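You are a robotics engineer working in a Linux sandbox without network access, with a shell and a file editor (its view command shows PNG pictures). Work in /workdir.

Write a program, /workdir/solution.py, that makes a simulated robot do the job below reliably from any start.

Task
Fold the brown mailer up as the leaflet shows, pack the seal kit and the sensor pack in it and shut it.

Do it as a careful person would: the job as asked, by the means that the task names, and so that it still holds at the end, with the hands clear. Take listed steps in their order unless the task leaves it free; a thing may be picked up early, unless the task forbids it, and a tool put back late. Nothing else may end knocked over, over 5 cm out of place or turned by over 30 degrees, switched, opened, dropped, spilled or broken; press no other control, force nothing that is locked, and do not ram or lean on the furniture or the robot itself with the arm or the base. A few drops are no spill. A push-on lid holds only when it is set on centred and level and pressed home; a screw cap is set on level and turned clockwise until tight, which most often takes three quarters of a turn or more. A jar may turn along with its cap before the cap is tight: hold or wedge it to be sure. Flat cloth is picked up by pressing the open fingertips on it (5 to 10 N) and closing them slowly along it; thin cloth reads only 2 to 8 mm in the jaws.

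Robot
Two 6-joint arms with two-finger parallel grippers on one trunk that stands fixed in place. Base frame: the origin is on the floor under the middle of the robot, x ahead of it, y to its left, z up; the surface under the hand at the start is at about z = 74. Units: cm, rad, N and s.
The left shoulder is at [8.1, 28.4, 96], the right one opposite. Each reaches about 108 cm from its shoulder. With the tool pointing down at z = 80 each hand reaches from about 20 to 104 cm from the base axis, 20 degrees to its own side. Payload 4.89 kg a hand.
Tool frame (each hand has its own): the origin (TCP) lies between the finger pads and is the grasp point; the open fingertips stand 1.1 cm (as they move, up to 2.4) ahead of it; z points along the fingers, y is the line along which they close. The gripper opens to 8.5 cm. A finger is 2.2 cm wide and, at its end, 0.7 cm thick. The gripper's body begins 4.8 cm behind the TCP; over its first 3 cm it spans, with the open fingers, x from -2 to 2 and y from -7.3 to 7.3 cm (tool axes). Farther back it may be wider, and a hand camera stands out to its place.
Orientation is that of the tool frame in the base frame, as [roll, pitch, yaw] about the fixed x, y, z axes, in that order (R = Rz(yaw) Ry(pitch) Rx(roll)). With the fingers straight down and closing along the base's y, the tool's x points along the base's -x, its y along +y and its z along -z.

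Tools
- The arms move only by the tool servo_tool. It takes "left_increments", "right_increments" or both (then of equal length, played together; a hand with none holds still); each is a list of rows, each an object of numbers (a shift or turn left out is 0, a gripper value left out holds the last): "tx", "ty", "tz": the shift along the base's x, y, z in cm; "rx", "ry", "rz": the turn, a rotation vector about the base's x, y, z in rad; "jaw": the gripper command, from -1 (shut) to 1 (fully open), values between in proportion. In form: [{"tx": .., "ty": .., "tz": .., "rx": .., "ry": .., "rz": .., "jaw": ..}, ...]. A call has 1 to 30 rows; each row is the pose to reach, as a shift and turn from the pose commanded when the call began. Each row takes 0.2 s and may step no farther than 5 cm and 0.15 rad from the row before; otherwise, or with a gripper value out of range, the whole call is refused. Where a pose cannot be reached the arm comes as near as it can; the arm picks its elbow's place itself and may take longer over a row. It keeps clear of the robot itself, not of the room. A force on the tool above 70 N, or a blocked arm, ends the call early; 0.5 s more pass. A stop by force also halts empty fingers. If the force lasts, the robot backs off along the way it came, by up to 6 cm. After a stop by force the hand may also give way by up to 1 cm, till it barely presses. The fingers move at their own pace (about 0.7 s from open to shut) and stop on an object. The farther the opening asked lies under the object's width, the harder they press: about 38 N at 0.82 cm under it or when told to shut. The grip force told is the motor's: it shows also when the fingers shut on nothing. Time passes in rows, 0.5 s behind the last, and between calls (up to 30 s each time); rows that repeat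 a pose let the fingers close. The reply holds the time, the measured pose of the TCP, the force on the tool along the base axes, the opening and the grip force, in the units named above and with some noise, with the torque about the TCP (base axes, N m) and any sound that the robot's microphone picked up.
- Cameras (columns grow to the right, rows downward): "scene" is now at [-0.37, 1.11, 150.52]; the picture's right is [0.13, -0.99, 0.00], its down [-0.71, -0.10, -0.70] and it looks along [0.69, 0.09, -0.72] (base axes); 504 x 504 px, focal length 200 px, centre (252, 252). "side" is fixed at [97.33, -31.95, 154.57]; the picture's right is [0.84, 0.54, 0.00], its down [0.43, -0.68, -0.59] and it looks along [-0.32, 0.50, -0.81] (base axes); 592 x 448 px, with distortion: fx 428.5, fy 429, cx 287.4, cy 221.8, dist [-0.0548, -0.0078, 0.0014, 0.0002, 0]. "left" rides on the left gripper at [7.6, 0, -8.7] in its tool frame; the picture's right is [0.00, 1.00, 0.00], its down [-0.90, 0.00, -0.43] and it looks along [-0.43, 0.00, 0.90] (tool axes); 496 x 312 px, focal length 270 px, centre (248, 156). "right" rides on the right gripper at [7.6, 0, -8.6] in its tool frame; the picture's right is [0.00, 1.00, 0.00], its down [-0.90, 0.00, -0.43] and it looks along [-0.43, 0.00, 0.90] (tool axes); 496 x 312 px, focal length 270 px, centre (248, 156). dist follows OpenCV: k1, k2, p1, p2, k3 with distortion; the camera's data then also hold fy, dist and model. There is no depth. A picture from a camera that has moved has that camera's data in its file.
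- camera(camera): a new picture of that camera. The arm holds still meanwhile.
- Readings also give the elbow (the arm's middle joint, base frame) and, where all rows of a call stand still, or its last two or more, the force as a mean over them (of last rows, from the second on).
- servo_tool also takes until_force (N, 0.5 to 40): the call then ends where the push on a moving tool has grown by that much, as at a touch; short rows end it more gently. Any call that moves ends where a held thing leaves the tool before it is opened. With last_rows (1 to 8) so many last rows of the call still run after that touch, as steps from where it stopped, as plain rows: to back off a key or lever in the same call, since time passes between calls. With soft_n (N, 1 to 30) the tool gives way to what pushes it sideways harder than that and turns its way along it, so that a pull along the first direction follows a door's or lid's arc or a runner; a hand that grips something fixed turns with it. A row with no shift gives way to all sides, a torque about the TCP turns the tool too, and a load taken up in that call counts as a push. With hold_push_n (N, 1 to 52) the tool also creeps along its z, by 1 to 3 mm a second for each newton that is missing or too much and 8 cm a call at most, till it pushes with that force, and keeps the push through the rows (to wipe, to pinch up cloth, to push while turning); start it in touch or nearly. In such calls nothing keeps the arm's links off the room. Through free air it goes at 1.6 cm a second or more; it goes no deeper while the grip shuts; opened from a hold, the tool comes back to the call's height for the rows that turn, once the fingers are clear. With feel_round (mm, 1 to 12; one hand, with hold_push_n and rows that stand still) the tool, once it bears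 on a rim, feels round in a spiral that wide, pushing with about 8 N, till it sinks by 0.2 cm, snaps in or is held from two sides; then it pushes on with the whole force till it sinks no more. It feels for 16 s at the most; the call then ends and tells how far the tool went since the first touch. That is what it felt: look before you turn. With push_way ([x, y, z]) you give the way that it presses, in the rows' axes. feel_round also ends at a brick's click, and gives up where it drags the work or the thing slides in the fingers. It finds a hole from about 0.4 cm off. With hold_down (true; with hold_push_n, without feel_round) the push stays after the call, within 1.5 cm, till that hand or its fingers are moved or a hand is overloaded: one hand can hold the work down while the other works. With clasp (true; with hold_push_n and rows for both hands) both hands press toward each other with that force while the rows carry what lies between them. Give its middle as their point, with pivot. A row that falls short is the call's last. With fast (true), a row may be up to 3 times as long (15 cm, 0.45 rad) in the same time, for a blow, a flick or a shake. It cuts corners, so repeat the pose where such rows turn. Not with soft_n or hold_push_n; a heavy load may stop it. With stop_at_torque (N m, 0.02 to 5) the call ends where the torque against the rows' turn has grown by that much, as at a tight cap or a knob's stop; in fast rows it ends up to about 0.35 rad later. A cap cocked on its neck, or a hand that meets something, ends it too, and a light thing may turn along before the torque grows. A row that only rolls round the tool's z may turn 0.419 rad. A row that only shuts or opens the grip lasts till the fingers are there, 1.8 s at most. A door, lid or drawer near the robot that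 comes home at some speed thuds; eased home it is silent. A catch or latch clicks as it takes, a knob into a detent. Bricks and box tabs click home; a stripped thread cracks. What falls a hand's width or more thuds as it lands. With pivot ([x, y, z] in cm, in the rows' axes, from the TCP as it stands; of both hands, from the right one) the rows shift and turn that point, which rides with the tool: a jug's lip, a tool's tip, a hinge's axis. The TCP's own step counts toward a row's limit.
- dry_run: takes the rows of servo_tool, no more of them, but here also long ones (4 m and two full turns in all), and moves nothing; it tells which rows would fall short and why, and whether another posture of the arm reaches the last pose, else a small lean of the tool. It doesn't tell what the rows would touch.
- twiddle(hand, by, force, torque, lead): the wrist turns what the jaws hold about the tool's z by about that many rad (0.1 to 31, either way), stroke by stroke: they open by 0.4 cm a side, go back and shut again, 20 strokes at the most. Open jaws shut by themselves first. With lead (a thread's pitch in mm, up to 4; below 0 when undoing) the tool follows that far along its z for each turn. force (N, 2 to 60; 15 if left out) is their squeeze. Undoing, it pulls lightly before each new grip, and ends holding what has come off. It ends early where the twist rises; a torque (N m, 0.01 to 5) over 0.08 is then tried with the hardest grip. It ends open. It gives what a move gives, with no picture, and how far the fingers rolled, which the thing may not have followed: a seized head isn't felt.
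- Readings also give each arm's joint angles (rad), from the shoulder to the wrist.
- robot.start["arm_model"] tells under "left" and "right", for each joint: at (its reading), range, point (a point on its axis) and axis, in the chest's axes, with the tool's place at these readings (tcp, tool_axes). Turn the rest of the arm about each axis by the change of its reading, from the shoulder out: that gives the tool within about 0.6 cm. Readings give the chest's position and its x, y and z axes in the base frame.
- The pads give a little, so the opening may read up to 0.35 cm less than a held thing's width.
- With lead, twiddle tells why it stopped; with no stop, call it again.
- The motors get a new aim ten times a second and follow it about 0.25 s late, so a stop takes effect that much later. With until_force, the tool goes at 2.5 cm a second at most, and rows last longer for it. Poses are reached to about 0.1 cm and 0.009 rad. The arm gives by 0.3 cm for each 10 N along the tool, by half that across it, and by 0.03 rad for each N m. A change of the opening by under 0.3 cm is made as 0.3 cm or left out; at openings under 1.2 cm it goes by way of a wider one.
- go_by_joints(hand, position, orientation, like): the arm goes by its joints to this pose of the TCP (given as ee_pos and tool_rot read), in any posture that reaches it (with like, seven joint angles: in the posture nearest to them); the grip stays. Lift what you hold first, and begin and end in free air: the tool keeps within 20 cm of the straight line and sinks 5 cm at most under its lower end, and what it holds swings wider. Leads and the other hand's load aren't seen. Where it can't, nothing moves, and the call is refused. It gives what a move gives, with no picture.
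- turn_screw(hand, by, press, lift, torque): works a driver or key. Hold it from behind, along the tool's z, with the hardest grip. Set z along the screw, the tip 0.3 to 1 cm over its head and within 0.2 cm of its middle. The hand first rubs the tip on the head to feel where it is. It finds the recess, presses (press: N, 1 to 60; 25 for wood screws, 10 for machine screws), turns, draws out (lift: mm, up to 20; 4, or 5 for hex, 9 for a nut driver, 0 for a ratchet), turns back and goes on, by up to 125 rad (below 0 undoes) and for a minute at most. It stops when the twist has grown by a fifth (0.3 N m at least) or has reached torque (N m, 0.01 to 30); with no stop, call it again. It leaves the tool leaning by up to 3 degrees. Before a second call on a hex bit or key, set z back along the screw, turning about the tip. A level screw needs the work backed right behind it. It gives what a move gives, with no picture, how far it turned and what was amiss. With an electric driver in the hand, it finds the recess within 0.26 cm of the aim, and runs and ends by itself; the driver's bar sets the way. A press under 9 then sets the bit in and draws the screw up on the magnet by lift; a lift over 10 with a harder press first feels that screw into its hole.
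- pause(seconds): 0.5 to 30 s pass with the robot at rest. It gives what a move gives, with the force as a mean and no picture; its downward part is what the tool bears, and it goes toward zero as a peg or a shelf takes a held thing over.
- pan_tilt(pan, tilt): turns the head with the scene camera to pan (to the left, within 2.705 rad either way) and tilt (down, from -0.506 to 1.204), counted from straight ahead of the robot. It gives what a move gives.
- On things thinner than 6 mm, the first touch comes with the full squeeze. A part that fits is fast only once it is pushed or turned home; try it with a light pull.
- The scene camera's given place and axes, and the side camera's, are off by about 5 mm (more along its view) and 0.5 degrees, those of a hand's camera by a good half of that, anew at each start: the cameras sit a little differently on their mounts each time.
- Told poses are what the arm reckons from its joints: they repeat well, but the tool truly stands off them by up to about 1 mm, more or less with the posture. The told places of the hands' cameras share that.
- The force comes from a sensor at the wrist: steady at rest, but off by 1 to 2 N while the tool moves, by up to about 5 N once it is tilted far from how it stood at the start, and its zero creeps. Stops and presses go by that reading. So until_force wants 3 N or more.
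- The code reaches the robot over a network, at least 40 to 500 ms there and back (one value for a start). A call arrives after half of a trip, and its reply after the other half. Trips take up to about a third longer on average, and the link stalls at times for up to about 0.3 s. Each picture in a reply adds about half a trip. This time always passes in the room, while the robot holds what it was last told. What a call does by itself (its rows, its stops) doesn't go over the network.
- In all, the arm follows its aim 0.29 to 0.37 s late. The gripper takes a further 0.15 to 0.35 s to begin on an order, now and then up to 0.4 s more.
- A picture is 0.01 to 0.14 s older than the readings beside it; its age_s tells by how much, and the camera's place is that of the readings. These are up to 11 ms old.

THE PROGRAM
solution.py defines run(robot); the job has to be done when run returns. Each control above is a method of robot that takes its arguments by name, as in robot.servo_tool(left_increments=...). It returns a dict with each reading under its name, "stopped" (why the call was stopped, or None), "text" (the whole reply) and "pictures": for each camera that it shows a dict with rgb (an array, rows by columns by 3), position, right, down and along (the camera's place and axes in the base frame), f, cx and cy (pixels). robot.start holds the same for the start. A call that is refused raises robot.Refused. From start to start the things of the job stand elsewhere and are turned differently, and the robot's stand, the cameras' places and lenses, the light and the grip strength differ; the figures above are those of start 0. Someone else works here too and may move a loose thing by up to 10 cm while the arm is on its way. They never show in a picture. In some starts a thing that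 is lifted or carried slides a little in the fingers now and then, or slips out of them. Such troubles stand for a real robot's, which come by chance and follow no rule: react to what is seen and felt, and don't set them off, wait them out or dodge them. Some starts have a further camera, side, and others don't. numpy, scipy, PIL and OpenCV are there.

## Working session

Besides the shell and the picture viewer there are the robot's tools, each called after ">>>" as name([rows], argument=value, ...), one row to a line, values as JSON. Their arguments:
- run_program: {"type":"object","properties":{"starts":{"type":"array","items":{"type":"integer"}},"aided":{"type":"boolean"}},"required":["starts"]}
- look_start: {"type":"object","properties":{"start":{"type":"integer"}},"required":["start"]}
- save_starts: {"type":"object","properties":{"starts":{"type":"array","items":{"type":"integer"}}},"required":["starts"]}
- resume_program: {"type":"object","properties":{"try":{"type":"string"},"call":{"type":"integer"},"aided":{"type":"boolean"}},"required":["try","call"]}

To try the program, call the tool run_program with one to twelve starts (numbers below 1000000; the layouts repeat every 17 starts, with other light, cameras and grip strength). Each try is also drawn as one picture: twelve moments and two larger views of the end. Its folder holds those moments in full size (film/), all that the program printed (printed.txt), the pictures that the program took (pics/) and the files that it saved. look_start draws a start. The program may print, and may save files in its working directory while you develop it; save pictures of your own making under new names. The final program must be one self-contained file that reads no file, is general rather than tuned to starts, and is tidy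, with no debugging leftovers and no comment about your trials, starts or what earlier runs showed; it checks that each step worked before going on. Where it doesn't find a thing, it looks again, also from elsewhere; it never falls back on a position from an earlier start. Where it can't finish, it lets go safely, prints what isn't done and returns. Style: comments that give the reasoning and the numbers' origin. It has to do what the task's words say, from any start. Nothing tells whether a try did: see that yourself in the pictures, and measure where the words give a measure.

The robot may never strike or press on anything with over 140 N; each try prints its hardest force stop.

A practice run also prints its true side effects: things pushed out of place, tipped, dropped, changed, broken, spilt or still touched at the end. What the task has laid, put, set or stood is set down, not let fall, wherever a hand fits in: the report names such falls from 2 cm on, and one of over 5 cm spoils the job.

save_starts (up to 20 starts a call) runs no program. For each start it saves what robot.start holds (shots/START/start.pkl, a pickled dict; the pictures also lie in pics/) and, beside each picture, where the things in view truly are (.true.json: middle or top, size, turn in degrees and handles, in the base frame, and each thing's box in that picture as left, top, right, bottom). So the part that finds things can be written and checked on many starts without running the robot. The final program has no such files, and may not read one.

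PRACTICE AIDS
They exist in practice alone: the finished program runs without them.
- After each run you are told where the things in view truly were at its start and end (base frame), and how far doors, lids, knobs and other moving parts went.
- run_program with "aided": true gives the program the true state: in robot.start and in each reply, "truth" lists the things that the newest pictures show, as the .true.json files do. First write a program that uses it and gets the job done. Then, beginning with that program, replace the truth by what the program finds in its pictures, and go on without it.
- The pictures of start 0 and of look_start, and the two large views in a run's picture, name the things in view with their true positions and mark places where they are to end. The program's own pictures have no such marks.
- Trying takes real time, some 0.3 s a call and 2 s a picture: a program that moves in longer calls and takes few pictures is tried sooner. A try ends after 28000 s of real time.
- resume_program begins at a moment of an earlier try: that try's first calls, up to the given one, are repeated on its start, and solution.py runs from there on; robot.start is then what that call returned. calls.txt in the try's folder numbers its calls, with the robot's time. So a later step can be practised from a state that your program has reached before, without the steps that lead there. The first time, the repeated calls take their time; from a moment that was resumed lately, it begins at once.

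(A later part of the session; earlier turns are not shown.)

```bash
cd /workdir && cat src/e_fold.py
```

```text
# ---------------------------------------------------------------- folding

class Folder:
    """The hands' work on the card. Places are in the mailer's frame, as it was last seen.

    A crease let go at once springs back to half its deepest fold; held there for 15 to 20 s, it
    keeps about two thirds less 9 degrees. So a right angle takes a fold to about 150 and a wait.
    """

    def __init__(self, arms, eyes):
        self.arms, self.eyes = arms, eyes
        self.pinning = None                         # the hand that holds the card down
        self.creased = set()                        # the sides that have been bent round the ears
        self.tabs = dict.fromkeys(SIDES, 0)         # how many tabs of each side have clicked home

    @property
    def box(self):
        return self.eyes.box

    def move_by(self, hand, shift, step=1.5):
        self.arms.move(hand, self.arms.shifted(hand, self.box.R @ shift), step=step)

    # Holding and moving the mailer

    def set_on(self, hand, p, R, gap, at=(0.0, 0.0), height=HIGH):
        """Sets the fingertips lightly on the card at p, and checks that it still lies as it did."""
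        low = abs(R[2, 0]) * (PAD_HALF - abs(at[0])) + abs(R[2, 1]) * (gap / 2 + PAD_THICK)
        self.arms.approach(hand, self.box.pose(p + (low + 1.0) * Z, R, gap, at), 7.0, height)
        self.arms.land(hand, 2.0, 4.0, 0.15)
        self.eyes.confirm(OTHER[hand])

    def pin(self, hand, force):
        self.pinning = hand
        self.arms.press(hand, force, keep=True)

    def unpin(self):
        self.arms.release(self.pinning, self.box.R @ (-0.3 * Y))    # away from the upright lid
        self.pinning = None

    def pin_base(self, hand):
        """The wrist leans away from the other hand. 40 N make the top's friction twice that hand's push."""
        self.set_on(hand, vec(0, 1.0, CARD), tool(Y, Y, 30), 6.0)
        self.pin(hand, 40)

    def pin_near_side(self, hand):
        """Here the hand is clear of the lid, which swings over the base with the back wall."""
        self.set_on(hand, vec(-14.9, -1.0, CARD), tool(-X, -X, 35), 5.0)
        self.pin(hand, 40)

    def pin_inside(self, hand):
        """Shut fingers, a little forward: their knuckles (5.9 cm each way) then just clear the lid."""
        out = SIDES[hand] * X
        self.set_on(hand, 3.0 * out + vec(0, -1.1, CARD), tool(out, out, 21), 0.0, height=TABLE + 12)
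        self.pin(hand, 35)

    def pin_rim(self, hand):
        """A rolled side takes the press once the tray is full; the wrist leans clear of the wing."""
        out = SIDES[hand] * X
        rim = (HALF_X + CARD / 2) * out + vec(0, -0.8, TOP)
        self.set_on(hand, rim, tool(out, out, 27), 4.0, (-0.45, 0), TABLE + 14)
        self.pin(hand, 30)

    def drag(self, goal):
        """Slides the flat blank toward `goal` under two fingertips that press on its middle."""
        arms, box, middle = self.arms, self.box, vec(0, 3.5, CARD)
        hand = "left" if box.world(middle)[1] > 0 else "right"
        # The card follows three quarters of the hand's turn. The wrist's range is spent evenly.
        turn = float(np.clip(1.3 * wrap(goal.yaw - box.yaw), -170, 170))
        self.set_on(hand, middle, box.R.T @ tool(-heading(-turn / 2)), 8.3, height=TABLE + 14)
        arms.press(hand, 10)
        p, R, gap = arms.aim[hand]
        p = p + goal.world(middle) - box.world(middle)
        # Two fingertips cannot twist the card on the spot: its friction on the top acts at twice
        # their radius. While it slides, that friction hardly resists a slow turn, so it is
        # turned while it goes round small circles.
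        loops = int(np.ceil(abs(turn) / 22)) if abs(turn) > 1 else 0
        circles = [(p + 2.5 * (heading(360 * loops * f) - X), rot(Z, turn * f) @ R, gap)
                   for f in np.arange(1, 12 * loops + 1) / max(12 * loops, 1)]
        arms.move(hand, (p, R, gap), *circles, step=1.5, hold_push_n=10, push_way=[0, 0, -1])
        arms.release(hand)

    def carry(self, goal):
        """Slides the box to `goal`, held by its raised front wall beside the notch."""
        arms, box, hand = self.arms, self.box, "left"

        def grip(frame, gap, lift=0.0):
            return frame.pose(vec(-3.0, -HALF_Y, 2.9 + lift), tool(-X, -X, 28), gap)
        self.eyes.withdraw("right")
        arms.approach(hand, grip(box, 3.0), 6.0)
        arms.stay(hand, 6, gap=0.0)
        if not arms.squeezes(hand):
            raise Failed("the front wall is not in the jaws")
        turn = wrap(goal.yaw - box.yaw)
        frames = [Frame(*(box.origin + f * (goal.origin - box.origin))[:2], box.yaw + f * turn)
                  for f in np.linspace(0, 1, int(abs(turn) // 6) + 2)]
        arms.move(hand, *[grip(frame, 0.0, 0.2) for frame in frames], grip(goal, 0.0), step=1.5)
        self.eyes.box = goal
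        arms.stay(hand, 5, gap=3.0)
        arms.move(hand, drawn_back(arms.aim[hand], 7.0), step=1.5)

    # Raising flat panels

    def get_under(self, hand, edge, out, push):
        """Gets both fingertips, 4.3 cm apart, under the free edge of a flat panel.

        No finger is thin enough to slip under the card. So the first presses against the edge with
        `push` and lifts it by friction, while the second stays low and goes in under it.
        """
        arms, box, gap, lift = self.arms, self.box, 4.3, 1.0
        along, span = np.cross(Z, out), gap + 2 * PAD_THICK
        first, second = (-PAD_HALF, -span / 2), (-PAD_HALF, span / 2)     # the fingertips' leading corners
        roll = np.degrees(np.arcsin((lift - 0.2) / span))
        skew = np.degrees(np.arctan(0.35 / span))     # keeps the idle finger 3.5 mm off the edge

        def pose(corner, ahead, z, lean, skew, roll):
            R = rot(Z, skew) @ rot(along, lean) @ rot(out, roll) @ tool(out)
            return box.pose(edge - corner[1] * along - ahead * out + z * Z, R, gap, corner)
        arms.approach(hand, pose(first, -0.8, 0.6, 0, skew, 0), 3.0)
        arms.land(hand, 1.2, 3.0, 0.1)
        z = box.local(arms.tip(hand, first))[2]       # the top's height as this arm reckons it
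        arms.move(hand, *[pose(first, -0.6, z, 0, skew, 0)] * 3)
        free, ahead = arms.force(hand), 0.0
        for _ in range(8):
            arms.move(hand, *[pose(first, ahead, z, 0, skew, 0)] * 4, step=0.15)
            missing = push - (arms.force(hand) - free) @ (box.R @ out)
            if missing < 1.5:
                break
            ahead += min(missing / 25, 0.2)           # arm and pad give by about 1 cm to 25 N
        ahead += 0.1
        arms.move(hand, pose(first, ahead, z + lift, 0, skew, roll), step=0.12, turn=0.04)
        square, under = pose(first, ahead, z + lift, 0, 0, roll), pose(second, ahead, z + 0.1, 0, -skew, roll)
        arms.move(hand, square, under, turn=0.03)
        # Leaning back turns the fingers into a ramp; they rise so that their heels miss the top.
        ramp = []
        for more, lean, k, r in ((0.3, 15, -1, 0.5), (0.7, 30, -0.5, 0), (1.1, 42, 0, 0)):
            heel = 0.15 + 2 * PAD_HALF * np.sin(np.radians(lean))
            ramp.append(pose(second, ahead + more, z + heel, lean, k * skew, r * roll))
        arms.move(hand, *ramp, turn=0.06)

    def sweep(self, hand, hinge, out, radius, degs, leans, step):
        """Moves the fingers' leading corners with the outer face of a panel through these angles.
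        `leans` is the table (panel's angles, wrist's leans) that keeps the gripper off the card."""
        poses = []
        for deg in degs:
            up = rot(np.cross(out, Z), deg) @ out
            face = hinge + CARD / 2 * (Z + np.cross(np.cross(Z, out), up)) + radius * up
            poses.append(self.box.pose(face, tool(out, out, np.interp(deg, *leans)), 4.3, (-PAD_HALF, 0)))
        self.arms.move(hand, *poses, step=step)

    def raise_front(self, hand):
        sweep = partial(self.sweep, hand, -HALF_Y * Y, -Y, 4.4, leans=([50, 140], [42, 25]))
        self.get_under(hand, -(HALF_Y + WALL) * Y, -Y, 10)      # a short panel takes a firm push
        sweep(range(25, 131, 7), step=0.6)
        sweep((137, 143, 149), step=0.2)                        # slowly: the ears meet the flat sides
        self.arms.wait(20)
        sweep(range(140, 59, -10), step=0.8)

    def raise_back(self, hand):
        """The back wall is first raised by the flap, the only free edge, then folded close to its crease."""
        sweep = partial(self.sweep, hand, HALF_Y * Y, Y, leans=([60, 130], [47, 15]))
        reach = WALL + LID + FLAP
        self.get_under(hand, (HALF_Y + reach) * Y, Y, 6)
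        sweep(reach - 1.8, range(10, 126, 5), step=1.8)
        self.arms.wait(5)
        sweep(reach - 1.8, range(115, 39, -5), step=2.0)
        sweep(12, [25], step=1.5)                               # the wall now stands at about 65
        sweep(4.4, range(40, 131, 5), step=1.0)
        sweep(4.3, (137, 143, 149), step=0.2)
        self.arms.wait(20)
        sweep(4.3, range(140, 74, -10), step=0.8)
        self.move_by(hand, 8 * Y, 4.0)

    def raise_side(self, hand):
        """Stands a whole side up against the ears; it springs back to about 50 degrees."""
        out, reach = SIDES[hand] * X, OUTER + RIM + INNER
        sweep = partial(self.sweep, hand, HALF_X * out, out, reach - 1.8, leans=([0], [42]))
        self.get_under(hand, (HALF_X + reach + 0.3) * out, out, 5)     # by the tabs, which stand out 3 mm
        sweep(range(15, 101, 5), step=0.8)
        self.arms.wait(5)
        sweep(range(90, 34, -8), step=1.2)
        self.move_by(hand, 4 * out, 4.0)

    # Ears and wings: shut fingers push them round their upright creases

    def swing(self, hand, pose, degs, height):
        """Folds through `degs`, waits, and comes back. pose(deg, off) is `off` cm off the panel."""
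        self.arms.approach(hand, pose(degs[0] - 5, 0.6), 6.0, height)
        self.arms.move(hand, *[pose(deg, 0.0) for deg in degs], step=0.8)
        self.arms.wait(15)
        self.arms.move(hand, *[pose(deg, 0.3) for deg in range(degs[-1] - 15, 64, -10)], step=0.8)

    def beside(self, tip, normal, R, off):
        """The pose with the shut fingers' flank on a panel's face, their tip beside the point `tip`."""
        return self.box.pose(tip + (bulk(R, -normal, 2.7) + CARD / 2 + off) * normal, R)

    def ear_pose(self, s, e, deg, off):
        """For side s, and e = -1 in front or 1 at the back. There the wrist leans out from under the wing."""
        turn = rot(Z, -s * e * deg)
        R = tool(-Y, s * X, np.interp(deg, [60, 100, 150], [55 if e > 0 else 25, 20, 12]))
        R = rot(Z, s * e * np.interp(deg, [90, 150], [0, 20])) @ R
        if e > 0:
            R = rot(X, np.interp(deg, [30, 80, 150], [0, 14, 18])) @ R
        return self.beside(vec(s * EAR_X, e * HALF_Y, 2.4) + turn @ (3.15 * s * X), turn @ (e * Y), R, off)

    def fold_ears(self, hand):
        s = SIDES[hand]
        for e in (-1, 1):
            self.swing(hand, partial(self.ear_pose, s, e), [*range(-10, 130, 10), *range(130, 161, 5)], TABLE + 12)
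            self.move_by(hand, vec(4 * s, -0.5 * e, 5))

    def fold_last_ears(self, hand):
        """Folding the ears opens the front and back by some 7 degrees. The rolled sides have to pass
        between them and over the ears, so both are pushed upright again, the back by its wing."""
        self.fold_ears(hand)
        arms, box, s = self.arms, self.box, SIDES[hand]
        R = tool(-Y, s * X, 25)
        before, upright = (box.pose(vec(6 * s, -HALF_Y - off, 4.4), R) for off in (3.0, 1.15))
        arms.travel(hand, before, TABLE + 12)
        arms.move(hand, upright, step=0.4)
        arms.wait(3)
        arms.move(hand, before, step=0.6)

        def behind(x, off):
            return box.pose(vec(s * x, HALF_Y + off, 11.5), tool(-Y, s * X, 60))
        arms.travel(hand, behind(16, 5.0), TABLE + 13)
        arms.move(hand, behind(9.5, 5.0), step=1.5)
        arms.move(hand, behind(9.5, 0.3), step=0.6)
        arms.wait(3)
        arms.move(hand, behind(9.5, 3.5), step=0.6)
        arms.move(hand, behind(17, 3.5), step=1.5)

    def wing_pose(self, s, deg, off):
        """The wrist turns from pointing at the wing to leaning forward, off the lid."""
        turn = rot(Z, -s * deg)
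        R = tool(-Y, s * X, np.interp(deg, [45, 90, 155], [55, 42, 18]))
        R = rot(X, np.interp(deg, [60, 155], [0, 26])) @ rot(Z, s * np.interp(deg, [90, 155], [0, 10])) @ R
        return self.beside(vec(s * WING_X, HALF_Y, 9.2) + turn @ (3.2 * s * X), turn @ Y, R, off)

    def fold_wing(self, hand):
        """A wing is left a little past square, so that it enters the tray inside the rolled side."""
        s = SIDES[hand]
        self.swing(hand, partial(self.wing_pose, s), [*range(-5, 135, 10), *range(135, 166, 5)], TABLE + 16)
        self.move_by(hand, vec(4 * s, 0, 2))

    # Rolling a side in

    def roll_side(self, hand):
        """The inner finger folds the raised side over the ears and down into the tray, the jaws
        squeeze it round them, and a press on the rim sets its two tabs in the base's slots."""
        arms, box, s = self.arms, self.box, SIDES[hand]

        def pose(x, z, gap, lean):
            """The inner finger's pad at x, its tip at height z, the wrist leaning outward."""
            R = tool(-Y, s * X, lean)
            return box.pose(vec(s * x, -0.5, z), R, gap, (0, -np.sign(R[0, 1]) * s * gap / 2))

        def astride(z, lean=0):
            return box.pose(vec(s * (HALF_X - RIM / 2), -0.5, z), tool(-Y, s * X, lean))
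        if hand not in self.creased:
            # The fingertip goes round the rim at 3 cm: nearer to a crease it would catch in it.
            arms.travel(hand, pose(20, 6.5, 5.5, 20), TABLE + 16)
            arms.move(hand, pose(16, 7.0, 5.5, 20), pose(10.5, 8.2, 5.5, 15), step=0.8)
            arms.move(hand, *[pose(8.9 + 3.2 * np.cos(a), 5.7 + 3.0 * np.sin(a), 5.5, 10)
                              for a in np.radians(range(90, 181, 15))], step=0.6)
            arms.move(hand, pose(5.6, 4.9, 5.0, 8), step=0.3)
        else:
            # Creased before, it is too limp to draw the outer wall along: the outer finger pushes that.
            arms.travel(hand, pose(18, 7.5, 5.5, 35), TABLE + 16)
            arms.move(hand, pose(11.5, 7.5, 5.5, 35), pose(5.0, 6.7, 5.5, 35), pose(5.2, 4.9, 4.6, 15), step=0.4)
        arms.wait(8)
        self.creased.add(hand)
        # Should the rest fail, the side springs back to these angles.
        self.eyes.folds.update({f"{hand} outer": 42, f"{hand} rim": 55, f"{hand} inner": 45})
        arms.move(hand, pose(5.2, 3.2, 4.0, 0), step=0.3)
        # The tabs scrape the base, which lifts the inner wall. The pad would lock it by friction,
        # so the inner finger rises with it while the outer one stays against the outer wall.
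        clicks = arms.clicks
        for gap, z, lean in ((3.4, 2.2, 0), (2.9, 1.75, 0), (2.5, 1.6, 0),
                             (2.1, 1.75, 2), (1.7, 1.9, 4), (1.3, 2.05, 4)):
            arms.move(hand, *[pose(HALF_X + 0.3 - gap, z, gap, lean)] * 3, step=0.2)
        for _ in range(4):
            arms.move(hand, *[astride(2.0)] * 5)
            closed = 2 * CARD < arms.gap(hand) < RIM + CARD + 0.1       # the thickness of a rolled side
            if closed:
                break
            arms.move(hand, *[astride(2.2, 6)] * 5)         # rocking eases a jam
        arms.stay(hand, 5, gap=3.0)
        self.move_by(hand, 8 * Z, 1.0)
        if not closed:
            raise Failed("the side has not closed round the ears")
        arms.stay(hand, 5, gap=0.0)
        arms.move(hand, astride(TOP + 1.2), step=1.0)
        arms.land(hand, 2.0, 4.0, 0.15)
        for force in (15, 30, 45):                          # push fits take up to 45 N
            arms.press(hand, force)
            if self.tabs[hand] + arms.clicks - clicks >= 2:
                break
        self.tabs[hand] += arms.clicks - clicks
        seated = abs(box.local(arms.tip(hand))[2] - TOP) < 0.2
        arms.release(hand)
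        if self.tabs[hand] < 2 and not seated:
            raise Failed("the tabs have not gone home")

    # The lid

    @staticmethod
    def lid_line(lid, flap):
        """The flap's crease, and the ways along the lid and along the flap, at these angles."""
        up, on = rot(X, lid) @ Z, rot(X, lid + flap) @ Z
        return vec(0, HALF_Y, WALL + CARD / 2) + LID * up, up, on

    def crease_flap(self, hand):
        """The flap is gripped and turned, for a push would bend the lid's crease instead. The lid
        gives way backward meanwhile. Let go, the flap stays at about 45 degrees."""
        arms, out = self.arms, SIDES[hand] * X

        def grip(lid, flap, gap=0.0):
            crease, _, on = self.lid_line(lid, flap)
            return self.box.pose(crease + out + 1.6 * on, rot(X, min(lid + flap, 90)) @ tool(out), gap)
        folds = self.eyes.folds
        lid, flap = folds.get("lid", 0) + folds["back"] - 90, folds.get("flap", 0)
        arms.approach(hand, grip(lid, flap, 7.0), 5.0)
        arms.stay(hand, 6, gap=0.0)
        if not arms.squeezes(hand):
            raise Failed("the flap is not in the jaws")
        arms.move(hand, *[grip(lid + f * (-18 - lid), flap + f * (100 - flap)) for f in np.linspace(0, 1, 21)])
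        arms.wait(2)
        arms.move(hand, *[grip(-0.18 * deg, deg) for deg in range(95, 49, -5)])
        arms.stay(hand, 5, gap=4.0)
        arms.move(hand, drawn_back(arms.aim[hand], 6.0), step=1.5)

    def shut_lid(self, hand):
        """One fingertip bends the flap past square and leads it in behind the front wall; the other
        then closes the lid, which the friction of flap and wings keeps shut."""
        arms, box, gap = self.arms, self.box, 4.0
        upright = tool(SIDES[hand] * X)
        front, rear = ((0, k * np.sign(upright[1, 1]) * gap / 2) for k in (-1, 1))      # the fingertips
        lid, flap = self.eyes.folds["lid"], self.eyes.folds["flap"]
        if lid > 15 and lid + flap < 120:       # it has sprung open again, and is first drawn upright
            self.crease_flap(hand)

        def tuck(lid, flap, off=0.0):
            """The front fingertip on the flap and, once that is bent enough, the rear one on the lid."""
            crease, up, on = self.lid_line(lid, flap)
            tip = crease + 3.2 * on + (CARD / 2 + off) * np.cross(on, X)
            depth = CARD / 2 - (tip - crease) @ np.cross(up, X)
            lean = max(lid - np.degrees(np.arccos(min(depth / gap, 1.0))), -5.0)
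            return box.pose(tip, rot(X, lean) @ upright, gap, front)
        arms.travel(hand, tuck(-8, 42, 1.5))
        # The flap's end reaches the front wall's height at a lid angle of 60. It clears the wall from
        # a flap angle of 103 on; arm and creases give by up to 10 degrees.
        path = np.array([(-8, 45), (8, 70), (22, 95), (36, 113), (50, 122), (60, 122), (67, 115)])
        arms.move(hand, *[tuck(*at) for a, b in zip(path, path[1:]) for at in np.linspace(a, b, 6)], step=0.6)
        # The wrist straightens, which lifts the front finger off the flap before it meets the wall.
        p, R, _ = arms.aim[hand]
        behind = np.linalg.norm(box.local(p + R @ vec(*rear, tip_ahead(gap))) - self.lid_line(67, 0)[0])
        lean = np.degrees(np.arccos(-R[2, 2]))
        for lid, share in ((69, 0.9), (72, 0.7), (75, 0.45), (79, 0.2), (83, 0.0), (86, 0.0)):
            crease, up, _ = self.lid_line(lid, 0)
            tip = crease - behind * up + CARD / 2 * np.cross(up, X)
            arms.move(hand, box.pose(tip, rot(X, share * lean) @ upright, gap, rear), step=0.3)
        arms.move(hand, arms.shifted(hand, -1.1 * Z), step=0.1, until_force=12)
        arms.wait(20)       # the lid's crease loses much of its spring meanwhile
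        self.move_by(hand, 5 * Z, 0.5)
```

```bash
cd /workdir && cat src/f_pack.py src/g_job.py
```

```text
# ---------------------------------------------------------------- packing

class Packer:
    """Moves the two items: first out of the folding's way, later into the tray."""

    TIP_LIFT = 0.45     # the fingertips stay this far over an item's underside, clear of flat card
    SQUEEZE = 0.5       # under an item's width: about 15 N, firm and gentle enough for a light carton
    LOW = 1.8           # carried this high, an item clears the top after a slide and cannot fall far

    def __init__(self, arms, eyes):
        self.arms, self.eyes = arms, eyes
        self.places = {}    # sights of the items that lie on the top
        self.inside = {}    # corners, in the mailer's frame, of those that lie well in the tray
        self.held = None    # (hand, name)

    def grip(self, name, middle, yaw, floor, slack=-SQUEEZE):
        """The pose with the fingers across an item whose underside is `floor` above the top."""
        width, way = ITEMS[name]["size"][1], heading(yaw)
        way *= -1 if way[0] > 0 else 1      # the camera is on the robot's side
        R = tool(way, way, 8)               # the lean keeps the gripper's body off the upright lid
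        return vec(*middle[:2], TABLE + floor + self.TIP_LIFT) - tip_ahead(width) * R[:, 2], R, min(width + slack, 8.5)

    def holds(self, hand, name):
        return self.arms.squeezes(hand) and abs(self.arms.gap(hand) - ITEMS[name]["size"][1]) < 0.45

    def pick(self, name):
        """Grips an item; returns the hand and the item's sight. It is looked at last from right
        above, for it may have been moved."""
        arms, eyes = self.arms, self.eyes
        last = self.places.pop(name, None) or eyes.survey(name)[name]
        hand = "left" if last.middle[1] > 0 else "right"
        for _ in range(4):
            arms.travel(hand, self.grip(name, last.middle, last.yaw, 9.0, 9.0))
            sight = find_item(eyes.picture(hand), name, TABLE + ITEM_HEIGHT)
            if not sight:
                break
            if sight.whole and np.linalg.norm(sight.middle - last.middle) < 4.0:
                grip = partial(self.grip, name, sight.middle, sight.yaw)
                arms.move(hand, *arms.route(hand, grip(2.0, 2.6), TABLE + 7), step=2.5)
                if arms.move(hand, grip(0.0, 2.6), step=0.5, until_force=8):
                    raise Failed(f"the fingers do not get down beside the {name}")
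                self.held = hand, name
                arms.move(hand, *[grip(0.0)] * 5)
                if not self.holds(hand, name):
                    raise Failed(f"the {name} is not in the jaws")
                return hand, sight
            last = sight
        raise Failed(f"the {name} is not where it was")

    def slide(self):
        """How far the held item has slid in the fingers. Its label's width tells its distance."""
        hand, name = self.held
        middle = self.arms.tip(hand) + (ITEM_HEIGHT - self.TIP_LIFT) * Z
        view = self.eyes.picture(hand)
        sight = find_item(view, name, middle[2])
        if not (self.holds(hand, name) and sight and sight.scale):
            raise Failed(f"the {name} has slipped")
        camera = view.camera()[0]
        return camera + sight.scale * (sight.middle - camera) - middle

    def set_down(self, floor=0.0, slack=2.6):
        """Lowers what is held till it bears, at `floor` at the latest, opens by `slack` and rises."""
        arms, (hand, name) = self.arms, self.held
        if self.holds(hand, name):
            drop = arms.tip(hand)[2] - TABLE - self.TIP_LIFT - floor + 0.2
            arms.move(hand, arms.shifted(hand, -drop * Z), step=0.4, until_force=5)
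        arms.stay(hand, 5, gap=ITEMS[name]["size"][1] + slack)
        self.held = None
        arms.move(hand, arms.shifted(hand, 9 * Z), step=1.5)

    def in_the_way(self):
        """The leaning hands pass within 22 cm of the top's edge, and the blank within 26 cm of y = 0."""
        return [name for name, sight in self.places.items()
                if sight.middle[0] < self.eyes.edge + 25 or abs(sight.middle[1]) < 30]

    def top_is_clear(self):
        self.places = self.eyes.survey(*ITEMS)
        return not self.in_the_way()

    def clear_top(self):
        """Parks each item that is in the way in the far corner on its side."""
        for name in self.in_the_way():
            hand, sight = self.pick(name)
            spots = (vec(min(self.eyes.edge + 28, 92), -SIDES[hand] * y, sight.middle[2]) for y in (41, 32.5, 49))
            others = [other.middle for other in self.places.values()]
            spot = next(p for p in spots if all(np.linalg.norm(p - other) > 7.5 for other in others))
            lifted = self.grip(name, sight.middle, sight.yaw, self.LOW)
            self.arms.move(hand, lifted, self.grip(name, spot, 0, self.LOW), step=2.5)
            self.set_down()
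            self.places[name] = Sight(spot, 0, True, None)
            self.eyes.withdraw(hand)

    def put_in(self, name):
        """Lays an item across the tray. The knuckles let its sides come to 4.45 cm from the middle."""
        arms, box = self.arms, self.eyes.box
        hand, sight = self.pick(name)
        side = -np.sign(next(iter(self.inside.values()))[:, 0].mean()) if self.inside else SIDES[hand]
        x = side * (4.45 - ITEMS[name]["size"][1] / 2 if self.inside else 1.8)

        def over(x, y, floor, slide=0.0):
            return self.grip(name, box.world(vec(x, y, 0)) - slide, box.yaw + 90, floor)
        if abs(box.local(sight.middle)[0]) > HALF_X:
            lifted = self.grip(name, sight.middle, sight.yaw, self.LOW)
            arms.move(hand, lifted, over(20 * SIDES[hand], -0.5, self.LOW), step=2.5)
            if np.linalg.norm(self.slide()) > 0.6:      # it is gripped anew rather than lifted so
                raise Failed(f"the {name} has slid in the fingers")
            self.eyes.confirm(OTHER[hand])
        # It crosses the wall with room for a slide downward or toward the lid.
        up = arms.shifted(hand, (TABLE + TOP + 2.0 + self.TIP_LIFT - arms.tip(hand)[2]) * Z)
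        arms.move(hand, up, over(x, -0.5, TOP + 2.0), step=2.5)
        arms.move(hand, over(x, 0.4, TOP + 2.0, self.slide()))     # the flap will need room in front
        self.set_down(CARD, 0.5)

    def push_aside(self, s, near):
        """Pushes the first item with shut fingers toward the wall on side s, to make room for the second.
        `near` are its two inner corners. If it lies askew, the one that lags gets more of the push."""
        arms, box, hand = self.arms, self.eyes.box, "left" if s < 0 else "right"
        y = np.clip(np.average(near[:, 1], weights=np.exp(-s * near[:, 0])), -1.5, 2.0)

        def pose(flank, z):
            return box.pose(vec(s * (flank - 1.25), y, z), tool(-Y, -Y, 8))
        arms.approach(hand, pose((s * near[:, 0]).min() - 0.8, 0.7), 7.0)
        arms.move(hand, pose(1.6, 0.7), pose(0.6, 0.8), step=0.3)
        arms.move(hand, drawn_back(arms.aim[hand], 9.0), step=2.0)

    def pack(self):
        """Does the next thing that the tray's contents call for."""
        for name in (name for name in ITEMS if name not in self.inside):
            for corners in self.inside.values():
                s = np.sign(corners[:, 0].mean())
                near = corners[np.argsort(s * corners[:, 0])[:2]]
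                # The second item will reach to the tray's middle, and a finger 1.2 cm past it.
                if (s * near[:, 0]).min() < 0.4 or s * near[:, 0].mean() < 1.2:
                    return self.push_aside(s, near)
            return self.put_in(name)

    def all_packed(self):
        """Looks into the tray from above. An item counts if it leaves room for the wings and the flap."""
        eyes = self.eyes
        eyes.look()
        self.inside = {}
        for hand in HANDS:
            self.arms.travel_both({hand: eyes.outlook(hand, 150, 0, 33)})
            view = eyes.picture(hand)
            self.arms.travel_both({hand: eyes.outlook(hand)})
            for name, item in ITEMS.items():
                sight = find_item(view, name, TABLE + CARD + ITEM_HEIGHT)
                if sight and sight.whole:
                    half = item["size"] / 2 * [(1, 1), (1, -1), (-1, -1), (-1, 1)]
                    corners = eyes.box.local(sight.middle + half @ [heading(sight.yaw), heading(sight.yaw + 90)])
                    if np.abs(corners[:, 0]).max() < WING_X - 0.2 and np.abs(corners[:, 1] - 0.35).max() < HALF_Y - 0.15:
                        self.inside[name] = corners
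        return len(self.inside) == len(ITEMS)


# ---------------------------------------------------------------- the job

class Job:
    """The steps, each done and checked till it has worked."""

    def __init__(self, robot):
        self.arms = Arms(robot)
        self.eyes = Eyes(self.arms)
        self.folder = Folder(self.arms, self.eyes)
        self.packer = Packer(self.arms, self.eyes)
        self.place = None       # where the mailer has to be for the present step

    def free_hands(self):
        """Sets down what is held and draws both hands back, the one that pins the card last."""
        if self.packer.held:
            self.packer.set_down(slack=1.0)
        for hand in sorted(HANDS, key=lambda hand: hand == self.folder.pinning):
            self.arms.back_off(hand)
        self.folder.pinning = None

    def repeat(self, act, check, attempts=5):
        """Acts till that has gone smoothly and the check, which looks anew, has passed."""
        for _ in range(attempts):
            smooth = True
            try:
                act()
            except Failed as failure:
                print(f"An attempt failed: {failure}.")
                smooth = False
                self.free_hands()
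            if check() and smooth:
                return
        raise Trouble(f"{attempts} attempts did not do it")

    def bring_to_place(self, distance=1.6, deg=7):
        """Within these limits of the place both arms reach all their poses and miss each other."""
        eyes = self.eyes

        def move():
            if eyes.folds.get("front", 0) > 45:
                self.folder.carry(self.place)
            else:
                self.folder.drag(self.place)
                eyes.find_mailer()      # the blank follows the fingers only roughly

        def there():
            eyes.look()
            return eyes.box.near(self.place, distance, deg)
        if not eyes.box.near(self.place, distance, deg):
            self.repeat(move, there, 8)

    def get_ready(self):
        eyes, packer = self.eyes, self.packer
        eyes.find_mailer()
        if not packer.top_is_clear():
            self.repeat(packer.clear_top, packer.top_is_clear, 8)
        # The head's camera misplaces the top's edge as it does the blank, which the hands see better.
        rough = eyes.box.origin[0]
        eyes.look()
        eyes.edge += float(np.clip(eyes.box.origin[0] - rough, -2.5, 2.5))
        # Front and back point at the two hands, and the near side's pinning place lies on the top.
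        self.place = Frame(eyes.edge + 17.5, -4, 0)

        def calibrate():
            self.bring_to_place(1.0, 5)
            eyes.calibrate()

        def calibrated():
            eyes.look()
            return eyes.calibrated
        self.repeat(calibrate, calibrated)

    def turn_box(self):
        """From now on the front faces the robot, and each side a hand."""
        self.place = Frame(np.clip(68, self.eyes.edge + 8.5, self.eyes.edge + 11), -3, -90)
        self.bring_to_place(1.0, 5)

    def fold(self, hand, pin, bend, hinges):
        """`hand` bends while the other pins. `hinges` gives each angle: (as a rule, at least)."""
        eyes = self.eyes
        limits = {hinge: least for hinge, (_, least) in hinges.items() if least is not None}

        def act():
            self.bring_to_place()
            pin(OTHER[hand])
            bend(hand)
            eyes.folds.update({hinge: usual for hinge, (usual, _) in hinges.items()})
            self.folder.unpin()

        def folded():
            eyes.look(*limits)
            return all(eyes.folds[hinge] >= least for hinge, least in limits.items())
        self.repeat(act, folded)

    def pack(self):
        def act():
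            self.bring_to_place()
            self.packer.pack()
        self.repeat(act, self.packer.all_packed, 12)

    def steps(self):
        f = self.folder

        def fold(*how):
            return partial(self.fold, *how)

        def ears(hand, walls):
            return {"front": (walls, 60), "back": (walls, 70),
                    f"{hand} front ear": (90, 70), f"{hand} back ear": (90, 70)}
        steps = [("lay the blank ready", self.get_ready),
                 ("raise the front wall", fold("right", f.pin_base, f.raise_front, {"front": (86, 70)})),
                 ("raise the back wall", fold("left", f.pin_near_side, f.raise_back, {"back": (85, 76)})),
                 ("turn the box", self.turn_box),
                 ("fold the right ears in", fold("right", f.pin_inside, f.fold_ears, ears("right", 79))),
                 ("fold the left ears in", fold("left", f.pin_inside, f.fold_last_ears, ears("left", 85)))]
        for hand in HANDS:
            rolled = {f"{hand} outer": (90, 80), f"{hand} rim": (85, None), f"{hand} inner": (95, None)}
            steps += [(f"raise the {hand} side", fold(hand, f.pin_inside, f.raise_side, {f"{hand} outer": (50, 30)})),
                      (f"roll the {hand} side in", fold(hand, f.pin_inside, f.roll_side, rolled))]
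        steps.append(("pack the seal kit and the sensor pack", self.pack))
        for hand in HANDS:
            steps.append((f"fold the {hand} wing", fold(hand, f.pin_rim, f.fold_wing, {f"{hand} wing": (95, 85)})))
        steps += [("crease the flap", fold("right", f.pin_rim, f.crease_flap, {"lid": (0, None), "flap": (44, 28)})),
                  ("shut the lid", fold("right", f.pin_rim, f.shut_lid, {"lid": (91, 85), "flap": (88, 70)})),
                  ("take the hands away", partial(self.eyes.withdraw, *HANDS))]
        return steps


def run(robot):
    job = Job(robot)
    todo = job.steps()
    try:
        while todo:
            todo[0][1]()
            todo.pop(0)
        print("Done: the mailer is folded, packed and shut.")
    except (Trouble, robot.Refused) as trouble:
        print(f"Stopped: {trouble}. Not done: {'; '.join(words for words, _ in todo)}.")
        try:
            job.free_hands()
            job.eyes.withdraw(*HANDS)
        except (Trouble, robot.Refused) as trouble:
            print(f"The hands could not be cleared: {trouble}.")
```

```bash
cd /workdir && cat src/c_vision.py src/d_eyes.py
```

```text
# ---------------------------------------------------------------- pictures

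# "Warmth" is log(red / blue) over that of the grey top. In bright and dim light of any cast it is
# 0.4 to 0.7 on card, over 1.3 on the orange pack and under -0.9 on the blue kit.
CARD_WARMTH = 0.24
# The items' sizes are those that the jaws and the hand cameras measure.
ITEMS = {"seal kit": dict(size=vec(7.2, 5.0), label=vec(5.1, 3.9), warmth=-0.6),
         "sensor pack": dict(size=vec(8.0, 4.4), label=vec(5.85, 3.3), warmth=1.05)}
ITEM_HEIGHT = 1.6
PER_CM = 2      # pixels to the cm in plans of the top
PLAN_X, PLAN_Y = np.meshgrid(np.arange(25, 115, 1 / PER_CM), np.arange(-65, 65, 1 / PER_CM))


class View:
    """One picture: where points fall in it, and what its pixels are made of."""

    def __init__(self, picture, mount, cast=None):
        self.told = np.array(picture["position"], float)
        self.axes = np.column_stack([picture[k] for k in ("right", "down", "along")])
        self.f, self.centre = picture["f"], vec(picture["cx"], picture["cy"]) - 0.5
        self.mount = mount      # the camera's true shift and turn in its own axes, and its blur (pixels)
        rgb = cv2.GaussianBlur(picture["rgb"].astype(np.float32), (0, 0), 0.6)
        self.light = rgb.mean(axis=2)
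        warmth = np.log((rgb[..., 0] + 8) / (rgb[..., 2] + 8))
        if cast is None:
            # The commonest warmth on the cool side of the picture is that of the top.
            lit = warmth[self.light > 45]
            cast = np.median(lit[np.abs(lit - np.percentile(lit, 35)) < 0.12])
        self.cast, self.warmth = cast, warmth - np.float32(cast)
        self.seen = np.ones(warmth.shape, np.uint8)

    def camera(self):
        turn = Rotation.from_rotvec(self.mount[3:6], degrees=True).as_matrix()
        return self.told + self.axes @ self.mount[:3], self.axes @ turn

    def project(self, points):
        position, axes = self.camera()
        q = (points - position) @ axes
        return self.centre + self.f * q[..., :2] / np.maximum(q[..., 2:], 1.0)

    def onto(self, pixels, height):
        """The x and y at which the rays through these pixels pass a height."""
        position, axes = self.camera()
        rays = np.c_[(pixels - self.centre) / self.f, np.ones(len(pixels))] @ axes.T
        return position[:2] + rays[:, :2] * (height - position[2]) / rays[:, 2:]

    def hide_gripper(self, p, R, gap, own):
        """Leaves out a gripper, with a margin for the camera's mount. Of its own it sees the fingers."""
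        tip = tip_ahead(gap) + 0.7
        finger = (gap / 2 - 0.4, tip), (gap / 2 + 1.6, tip), (gap / 2 + 4.5, -4), (0, -4), (7.5, -4 if own else -8)
        parts = [[(x, s * y, z) for y, z in finger for x in (-1.7, 1.7)] for s in (-1, 1)]
        if not own:
            wrist = [(x, y, z) for x in (-5, 5) for y in (-5, 5) for z in (-5, -28)]
            parts.append(wrist + [(10.5, 0, -7), (10.5, 0, -13)])
        for part in parts:
            pixels = np.clip(self.project(p + np.array(part) @ R.T), -4000, 4000)
            cv2.fillConvexPoly(self.seen, cv2.convexHull(pixels.astype(np.int32)), 0)

    def card(self):
        """1 on card, -1 on anything else, 0 where the fingers are in the way."""
        return np.where(self.warmth > CARD_WARMTH, 1, -1).astype(np.float32) * self.seen

    def plan(self, image):
        """An image of this view as it lies on the top: rows run along y, columns along x."""
        return sample(image, self.project(np.dstack([PLAN_X, PLAN_Y, np.full_like(PLAN_X, TABLE)])))


def sample(image, pixels):
    return cv2.remap(image.astype(np.float32), pixels.astype(np.float32), None, cv2.INTER_LINEAR)


def table_edge(view):
    """The x of the top's front edge. Its black band is the darkest thin line across the view."""
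    xs = PLAN_X[0]
    light = np.median(view.plan(view.light)[np.abs(PLAN_Y[:, 0]) < 40], axis=0)
    near = np.arange(4 * PER_CM, np.searchsorted(xs, 80))
    band = near[np.argmin(light[near] / np.minimum(light[near - 3 * PER_CM], light[near + 3 * PER_CM]))]
    rise = light[band:band + 3 * PER_CM + 1]
    return float(xs[band + np.argmax(rise > (rise[0] + rise[-1]) / 2)])


def prisms(box, angles):
    """Each panel's outline in the room, as (lower face, upper face)."""
    placed = fold(angles)
    return [box.world(np.array([[(*p, z) for p in PANELS[name][3]] for z in (0, CARD)]) @ R.T + t)
            for name, (R, t) in placed.items()]


def paint(shape, faces):
    """The silhouette of prisms given in pixels."""
    mask = np.zeros(shape, np.uint8)
    for pair in faces:
        lower, upper = np.round(np.clip(pair, -4000, 8000) * 16).astype(np.int32)
        for polygon in [lower, upper, *np.stack([lower, upper, np.roll(upper, 1, 0), np.roll(lower, 1, 0)], 1)]:
            cv2.fillPoly(mask, [polygon], 1, shift=4)
    return mask


def silhouette(view, box, angles, scale=1):
    faces = [(view.project(p) + 0.5) * scale - 0.5 for p in prisms(box, angles)]
    return paint([n * scale for n in view.seen.shape], faces)


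def search(view, angles, near):
    """The mailer's rough place, with a score of up to 1: its silhouette, as it would look at `near`,
    is tried on the plan at every place and turn."""
    card, size, best = view.plan(view.card()), 40 * PER_CM, (0.0, None)
    card = cv2.copyMakeBorder(card, *[size] * 4, cv2.BORDER_CONSTANT, value=0)
    for yaw in range(-180, 180, 5):
        box = Frame(*near[:2], yaw)
        flat = [view.onto(view.project(p).reshape(-1, 2), TABLE).reshape(2, -1, 2) for p in prisms(box, angles)]
        inside = paint((2 * size + 1,) * 2, [(p - near[:2]) * PER_CM + size for p in flat]).astype(np.float32)
        # Card in a band round the silhouette counts against it, or a wooden top would match too.
        shape = 2 * inside - cv2.dilate(inside, np.ones((5 * PER_CM + 1,) * 2))
        _, score, _, (column, row) = cv2.minMaxLoc(cv2.matchTemplate(card, shape, cv2.TM_CCORR))
        if score / np.abs(shape).sum() > best[0]:
            best = score / np.abs(shape).sum(), Frame(PLAN_X[row, column], PLAN_Y[row, column], yaw)
    return best


def edge_points(spacing=0.6):
    """Points round both faces of every panel: their panel, flat place and the way along the edge."""
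    points = []
    for i, (*_, outline) in enumerate(PANELS.values()):
        for a, b in zip(np.array(outline), np.roll(outline, -1, 0)):
            n = int(np.linalg.norm(b - a) / spacing)
            points += [(i, *(a + (k + 0.5) / n * (b - a)), z, *unit(b - a), 0) for k in range(n) for z in (0, CARD)]
    points = np.array(points)
    return points[:, 0].astype(int), points[:, 1:4], points[:, 4:]


EDGE_PANEL, EDGE_POINT, EDGE_WAY = edge_points()


def edges_in_room(box, angles, along=0.0):
    R, t = (np.array(a)[EDGE_PANEL] for a in zip(*fold(angles).values()))
    return box.world(np.einsum("nij,nj->ni", R, EDGE_POINT + along * EDGE_WAY) + t)


def edges_in_view(view, box, angles):
    """The edge points' pixels, and the edges' normals there."""
    pixels = view.project(edges_in_room(box, angles))
    way = view.project(edges_in_room(box, angles, 0.1)) - pixels
    return pixels, way[:, ::-1] * (1, -1) / np.maximum(np.linalg.norm(way, axis=1, keepdims=True), 1e-6)


def match_edges(view, box, angles, reach):
    """The model's points that lie on its silhouette, their normals, and how far along these the
    card's outline is in the picture (nan where there is none within `reach` pixels)."""
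    fine = 4
    mask = silhouette(view, box, angles, fine)
    pixels, normal = edges_in_view(view, box, angles)

    def covered(offset):
        at = np.round((pixels + offset * normal + 0.5) * fine - 0.5).astype(int)
        return mask[np.clip(at[:, 1], 0, mask.shape[0] - 1), np.clip(at[:, 0], 0, mask.shape[1] - 1)].astype(int)
    outward = (covered(-0.5) & covered(-2.5)) - (covered(0.5) | covered(2.5)) == 1
    inward = (covered(0.5) & covered(2.5)) - (covered(-0.5) | covered(-2.5)) == 1
    normal[inward] *= -1
    steps = np.arange(-reach, reach + 0.1, 0.5)
    lines = pixels[:, None] + steps[:, None] * normal[:, None]
    keep = np.flatnonzero((outward | inward) & (sample(view.seen, lines).min(axis=1) > 0.99))
    if not len(keep):
        return keep, normal[keep], pixels[keep], np.zeros(0)
    over = sample(view.warmth, lines[keep]) - CARD_WARMTH
    crossing = (over[:, :-1] > 0) & (over[:, 1:] <= 0)
    at = np.where(crossing, steps[:-1] + 0.5 * over[:, :-1] / np.maximum(over[:, :-1] - over[:, 1:], 1e-6), np.inf)
    offset = at[np.arange(len(keep)), np.abs(at).argmin(axis=1)]
    return keep, normal[keep], pixels[keep], np.where(np.isfinite(offset), offset, np.nan)


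def fit(views, box, angles, mounts=()):
    """Fits the mailer's place, and these cameras' mounts, to the card's outline. Folded hinges may
    give a little. Returns the place and the share of the model's outline that the pictures confirm."""
    free = [hinge for hinge in angles if angles[hinge]]

    def unpack(x):
        for mount, values in zip(mounts, x[3 + len(free):].reshape(-1, 7)):
            mount[:] = values
        return Frame(*x[:3]), {**angles, **dict(zip(free, x[3:]))}

    x = np.concatenate([[*box.origin[:2], box.yaw], [angles[hinge] for hinge in free], *mounts])
    prior = np.concatenate([x[:3 + len(free)], np.zeros(7 * len(mounts))])
    # The mounts are told to be off by about 3 mm and 0.3 degrees; blur moves an outline by 0.5 pixel.
    spread = np.concatenate([[50, 50, 90], np.full(len(free), 4.0), *[[0.3] * 6 + [0.5]] * len(mounts)])
    for reach in (16, 10, 6, 4, 3, 3):
        matches = [match_edges(view, *unpack(x), reach) for view in views]

        def residuals(x):
            points = edges_in_room(*unpack(x))
            r = np.concatenate([((view.project(points[keep]) - pixels) * normal).sum(axis=1) + view.mount[6] - offset
                                for view, (keep, normal, pixels, offset) in zip(views, matches)])
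            return r[~np.isnan(r)]
        r = residuals(x)
        J = np.column_stack([(residuals(x + 1e-3 * d) - r) / 1e-3 for d in np.eye(len(x))])
        step = np.zeros(len(x))
        for _ in range(4):
            weighted = J.T / (1 + ((r + J @ step) / (reach / 4)) ** 2)      # far-off matches count little
            step = -np.linalg.solve(weighted @ J + np.diag(spread ** -2.0), weighted @ r + (x - prior) / spread ** 2)
        x = x + step
    total = sum(len(keep) for keep, *_ in matches)
    return unpack(x)[0], float(np.sum(np.abs(residuals(x)) < 2.0) / max(total, 60))


def gauge(views, box, angles, hinge, expected):
    """Measures a hinge by trying all its angles. Card is often seen against card, so beside the
    silhouette, any step in light or warmth across the edges that the hinge moves counts."""
    shifts = edges_in_room(box, {**angles, hinge: 60}) - edges_in_room(box, {**angles, hinge: 0})
    moving = np.abs(shifts).max(axis=1) > 0.8
    degs = np.arange(-10.0, 111.0, 2.0)
    # Shadows make steps as well, so the expected angle has the benefit of the doubt.
    scores = 0.22 * moving.sum() * (np.abs(degs - expected) < 15)
    for view in views:
        card, images = view.card(), (np.log(view.light + 10), view.warmth)
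        for i, deg in enumerate(degs):
            state = {**angles, hinge: deg}
            pixels, normal = (a[moving] for a in edges_in_view(view, box, state))
            across = pixels[:, None] + vec(-1.2, 1.2)[:, None] * normal[:, None]
            step = sum(np.abs(np.diff(sample(image, across))[:, 0]) for image in images)
            scores[i] += sample(view.seen, across).min(axis=1) @ (np.tanh(step / 0.25) - 0.3)
            scores[i] += 0.1 * np.sum(card * silhouette(view, box, state))
    return float(degs[scores.argmax()])


def measure(views, box, angles, hinges, mounts=()):
    """The mailer's place and angles, with `hinges` gauged (parents first), and the share confirmed."""
    expected, angles = angles, dict(angles)
    box, share = fit(views, box, angles, mounts)
    for _ in range(2 if hinges else 0):
        for hinge in (name for name in PANELS if name in hinges):
            angles[hinge] = gauge(views, box, angles, hinge, expected.get(hinge, 0))
        box, share = fit(views, box, angles, mounts)
    return box, angles, share


# The middle of an item's upper face, the yaw of its length, whether all of it was seen, and how
# many times farther off than assumed its label's width shows it to be (None without a label).
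Sight = namedtuple("Sight", "middle yaw whole scale")


def find_item(view, name, height):
    """The sight of an item whose upper face is at about this height, or None."""
    item, found = ITEMS[name], []
    colour = view.warmth / item["warmth"]

    def shapes(level, holes):
        mask = cv2.morphologyEx((colour > level).astype(np.uint8), cv2.MORPH_CLOSE, np.ones((3, 3)))
        contours, links = cv2.findContours(mask, cv2.RETR_CCOMP, cv2.CHAIN_APPROX_SIMPLE)
        for contour, link in zip(contours, links[0] if contours else ()):
            hull = cv2.convexHull(contour)
            if (link[3] >= 0) == holes and cv2.contourArea(hull) > 60:
                flat = view.onto(hull[:, 0].astype(float), height).astype(np.float32)
                middle, sides, deg = cv2.minAreaRect(flat)
                if 35 < middle[0] < 110 and abs(middle[1]) < 62:      # on the top, not in the room behind
                    filled = cv2.contourArea(flat) > 0.85 * sides[0] * sides[1]
                    yield vec(*middle, height), deg + 90 * (sides[1] > sides[0]), np.sort(sides)[::-1], filled

    def colour_past_ends(middle, yaw, length):
        points = [[middle + s * (length / 2 + 0.45) * heading(yaw) + v * heading(yaw + 90) for v in (-1, 0, 1)]
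                  for s in (-1, 1)]
        return np.median(sample(colour, view.project(np.array(points))), axis=1).min()

    # The white label is a hole in the item's colour on the middle of its upper face.
    for middle, yaw, size, filled in shapes(0.6, holes=True):
        misfit = np.abs(size / item["label"] - 1).max()
        if filled and misfit < 0.2 and colour_past_ends(middle, yaw, size[0]) > 1:
            found.append((misfit, Sight(middle, yaw, True, item["label"][1] / size[1])))
    # Half hidden or upside down, it is still a patch of colour, which its sides make a little larger.
    for middle, yaw, size, filled in shapes(1.1, holes=False):
        misfit = np.abs(size - item["size"] - 0.4).max()
        if misfit < 2.0:
            found.append((1 + misfit, Sight(middle, yaw, filled and misfit < 0.7, None)))
    return min(found, key=lambda f: f[0])[1] if found else None


class Eyes:
    """Keeps track of the mailer's place and folds, and finds the items."""

    CAMERA = vec(7.6, 0, -8.7)      # a hand camera's place in its tool's frame, as given
    SIGHT = vec(-0.326, 0, 0.945)   # a line of sight of it that passes well above the fingers
    MATCH = 0.6                     # a true fit confirms over 3/4 of the outline, a false one under 1/2

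    def __init__(self, arms):
        self.arms = arms
        self.mounts = {camera: np.zeros(7) for camera in ("scene", *HANDS)}
        self.casts = {}
        self.calibrated = False
        self.edge = None        # x of the top's front edge
        self.box = None         # the mailer's frame
        self.folds = {}         # the angles of its hinges

    def picture(self, camera):
        arms = self.arms
        picture = arms.robot.camera(camera=camera)["pictures"][camera]
        # A camera's first picture is a wide one, in which the grey top prevails and gives the cast.
        view = View(picture, self.mounts[camera], self.casts.get(camera))
        self.casts[camera] = view.cast
        for hand in HANDS:
            view.hide_gripper(*arms.measured(hand), arms.gap(hand), hand == camera)
        return view

    def withdraw(self, *hands):
        """Takes hands out to their sides, from where they overlook their halves of the top."""
        x = self.edge + 5 if self.edge else 55
        self.arms.travel_both({h: (vec(x, -SIDES[h] * 36, TABLE + 32), tool(-X), 8.5) for h in hands})

    def outlook(self, hand, azimuth=118, lean=22, distance=46):
        """The pose from which a hand's camera sees all of the mailer, obliquely from its own side."""
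        middle = np.vstack([faces[0] for faces in prisms(self.box, self.folds)]).mean(axis=0)
        out = heading(-SIDES[hand] * azimuth)
        R = tool(out, out, lean)
        return middle - R @ (distance * self.SIGHT + self.CAMERA), R, 8.5

    def find_mailer(self):
        """Searches the whole top with the head's camera."""
        self.withdraw(*HANDS)
        for pan, tilt in ((0.0, 0.85), (0.3, 0.7), (-0.3, 1.0)):
            self.arms.reply = self.arms.robot.pan_tilt(pan=pan, tilt=tilt)
            view = self.picture("scene")
            self.edge = self.edge or table_edge(view)
            score, box = search(view, self.folds, (self.box or Frame(self.edge + 18)).origin)
            if score > 0.55:
                self.box = fit([view], box, self.folds)[0]
                return
        raise Trouble("the mailer is not to be seen")

    def look(self, *hinges):
        """Measures the mailer's place, and these hinges, with both hands' cameras."""
        mounts = () if self.calibrated else [self.mounts[h] for h in HANDS]
        if self.folds.get("back"):
            hinges += ("back",)     # it carries the tall lid, so a slight sag changes the outline much
        for azimuth in (118, 118, 145, 100):
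            self.arms.travel_both({h: self.outlook(h, azimuth) for h in HANDS})
            box, folds, share = measure([self.picture(h) for h in HANDS], self.box, self.folds, hinges, mounts)
            if share > self.MATCH:
                self.box, self.folds = box, folds
                return
            for mount in mounts:
                mount[:] = 0
            self.find_mailer()
        raise Trouble("the mailer does not look as it should")

    def confirm(self, hand):
        """Makes sure with one hand's camera that nobody has moved the mailer since the last look."""
        self.arms.travel_both({hand: self.outlook(hand)})
        box, share = fit([self.picture(hand)], self.box, self.folds)
        if share < self.MATCH or not box.near(self.box, 0.8, 3):    # twice one camera's error
            raise Failed("the mailer has moved")

    def calibrate(self):
        """Finds how the hand cameras sit on their mounts, from views of the flat blank. An error
        of a mount turns with the hand while the blank stays, so the views differ in spin."""
        views = []
        for hand in HANDS:
            s = -SIDES[hand]
            for azimuth, aside, height in ((80, 8, 17), (255, 13, 19)):
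                place = self.box.origin + vec(-5, 3 + s * aside, height)
                self.arms.travel_both({hand: (place, tool(heading(s * azimuth)), 8.5)}, TABLE + 15)
                views.append(self.picture(hand))
            self.arms.travel_both({hand: self.outlook(hand)}, TABLE + 15)
            views.append(self.picture(hand))
        box, share = fit(views, self.box, {}, [self.mounts[h] for h in HANDS])
        if share < 0.85:
            raise Failed("the views of the blank disagree")
        self.box, self.calibrated = box, True

    def survey(self, *names):
        """Sights of items that lie on the top. It looks from more places till it has seen them whole."""
        found = {}
        for ahead, aside in ((5, 36), (14, 22), (2, 46), (22, 38), (2, 16)):
            x = min(self.edge + ahead, 78)
            self.arms.travel_both({h: (vec(x, -SIDES[h] * aside, TABLE + 32), tool(-X), 8.5) for h in HANDS})
            for view in map(self.picture, HANDS):
                for name in names:
                    sight = find_item(view, name, TABLE + ITEM_HEIGHT)
                    if sight and not (name in found and found[name].whole):
                        found[name] = sight
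            if all(name in found and found[name].whole for name in names):
                break
        self.withdraw(*HANDS)
        for name in names:
            if name not in found:
                raise Trouble(f"the {name} is not to be seen")
        return found
```

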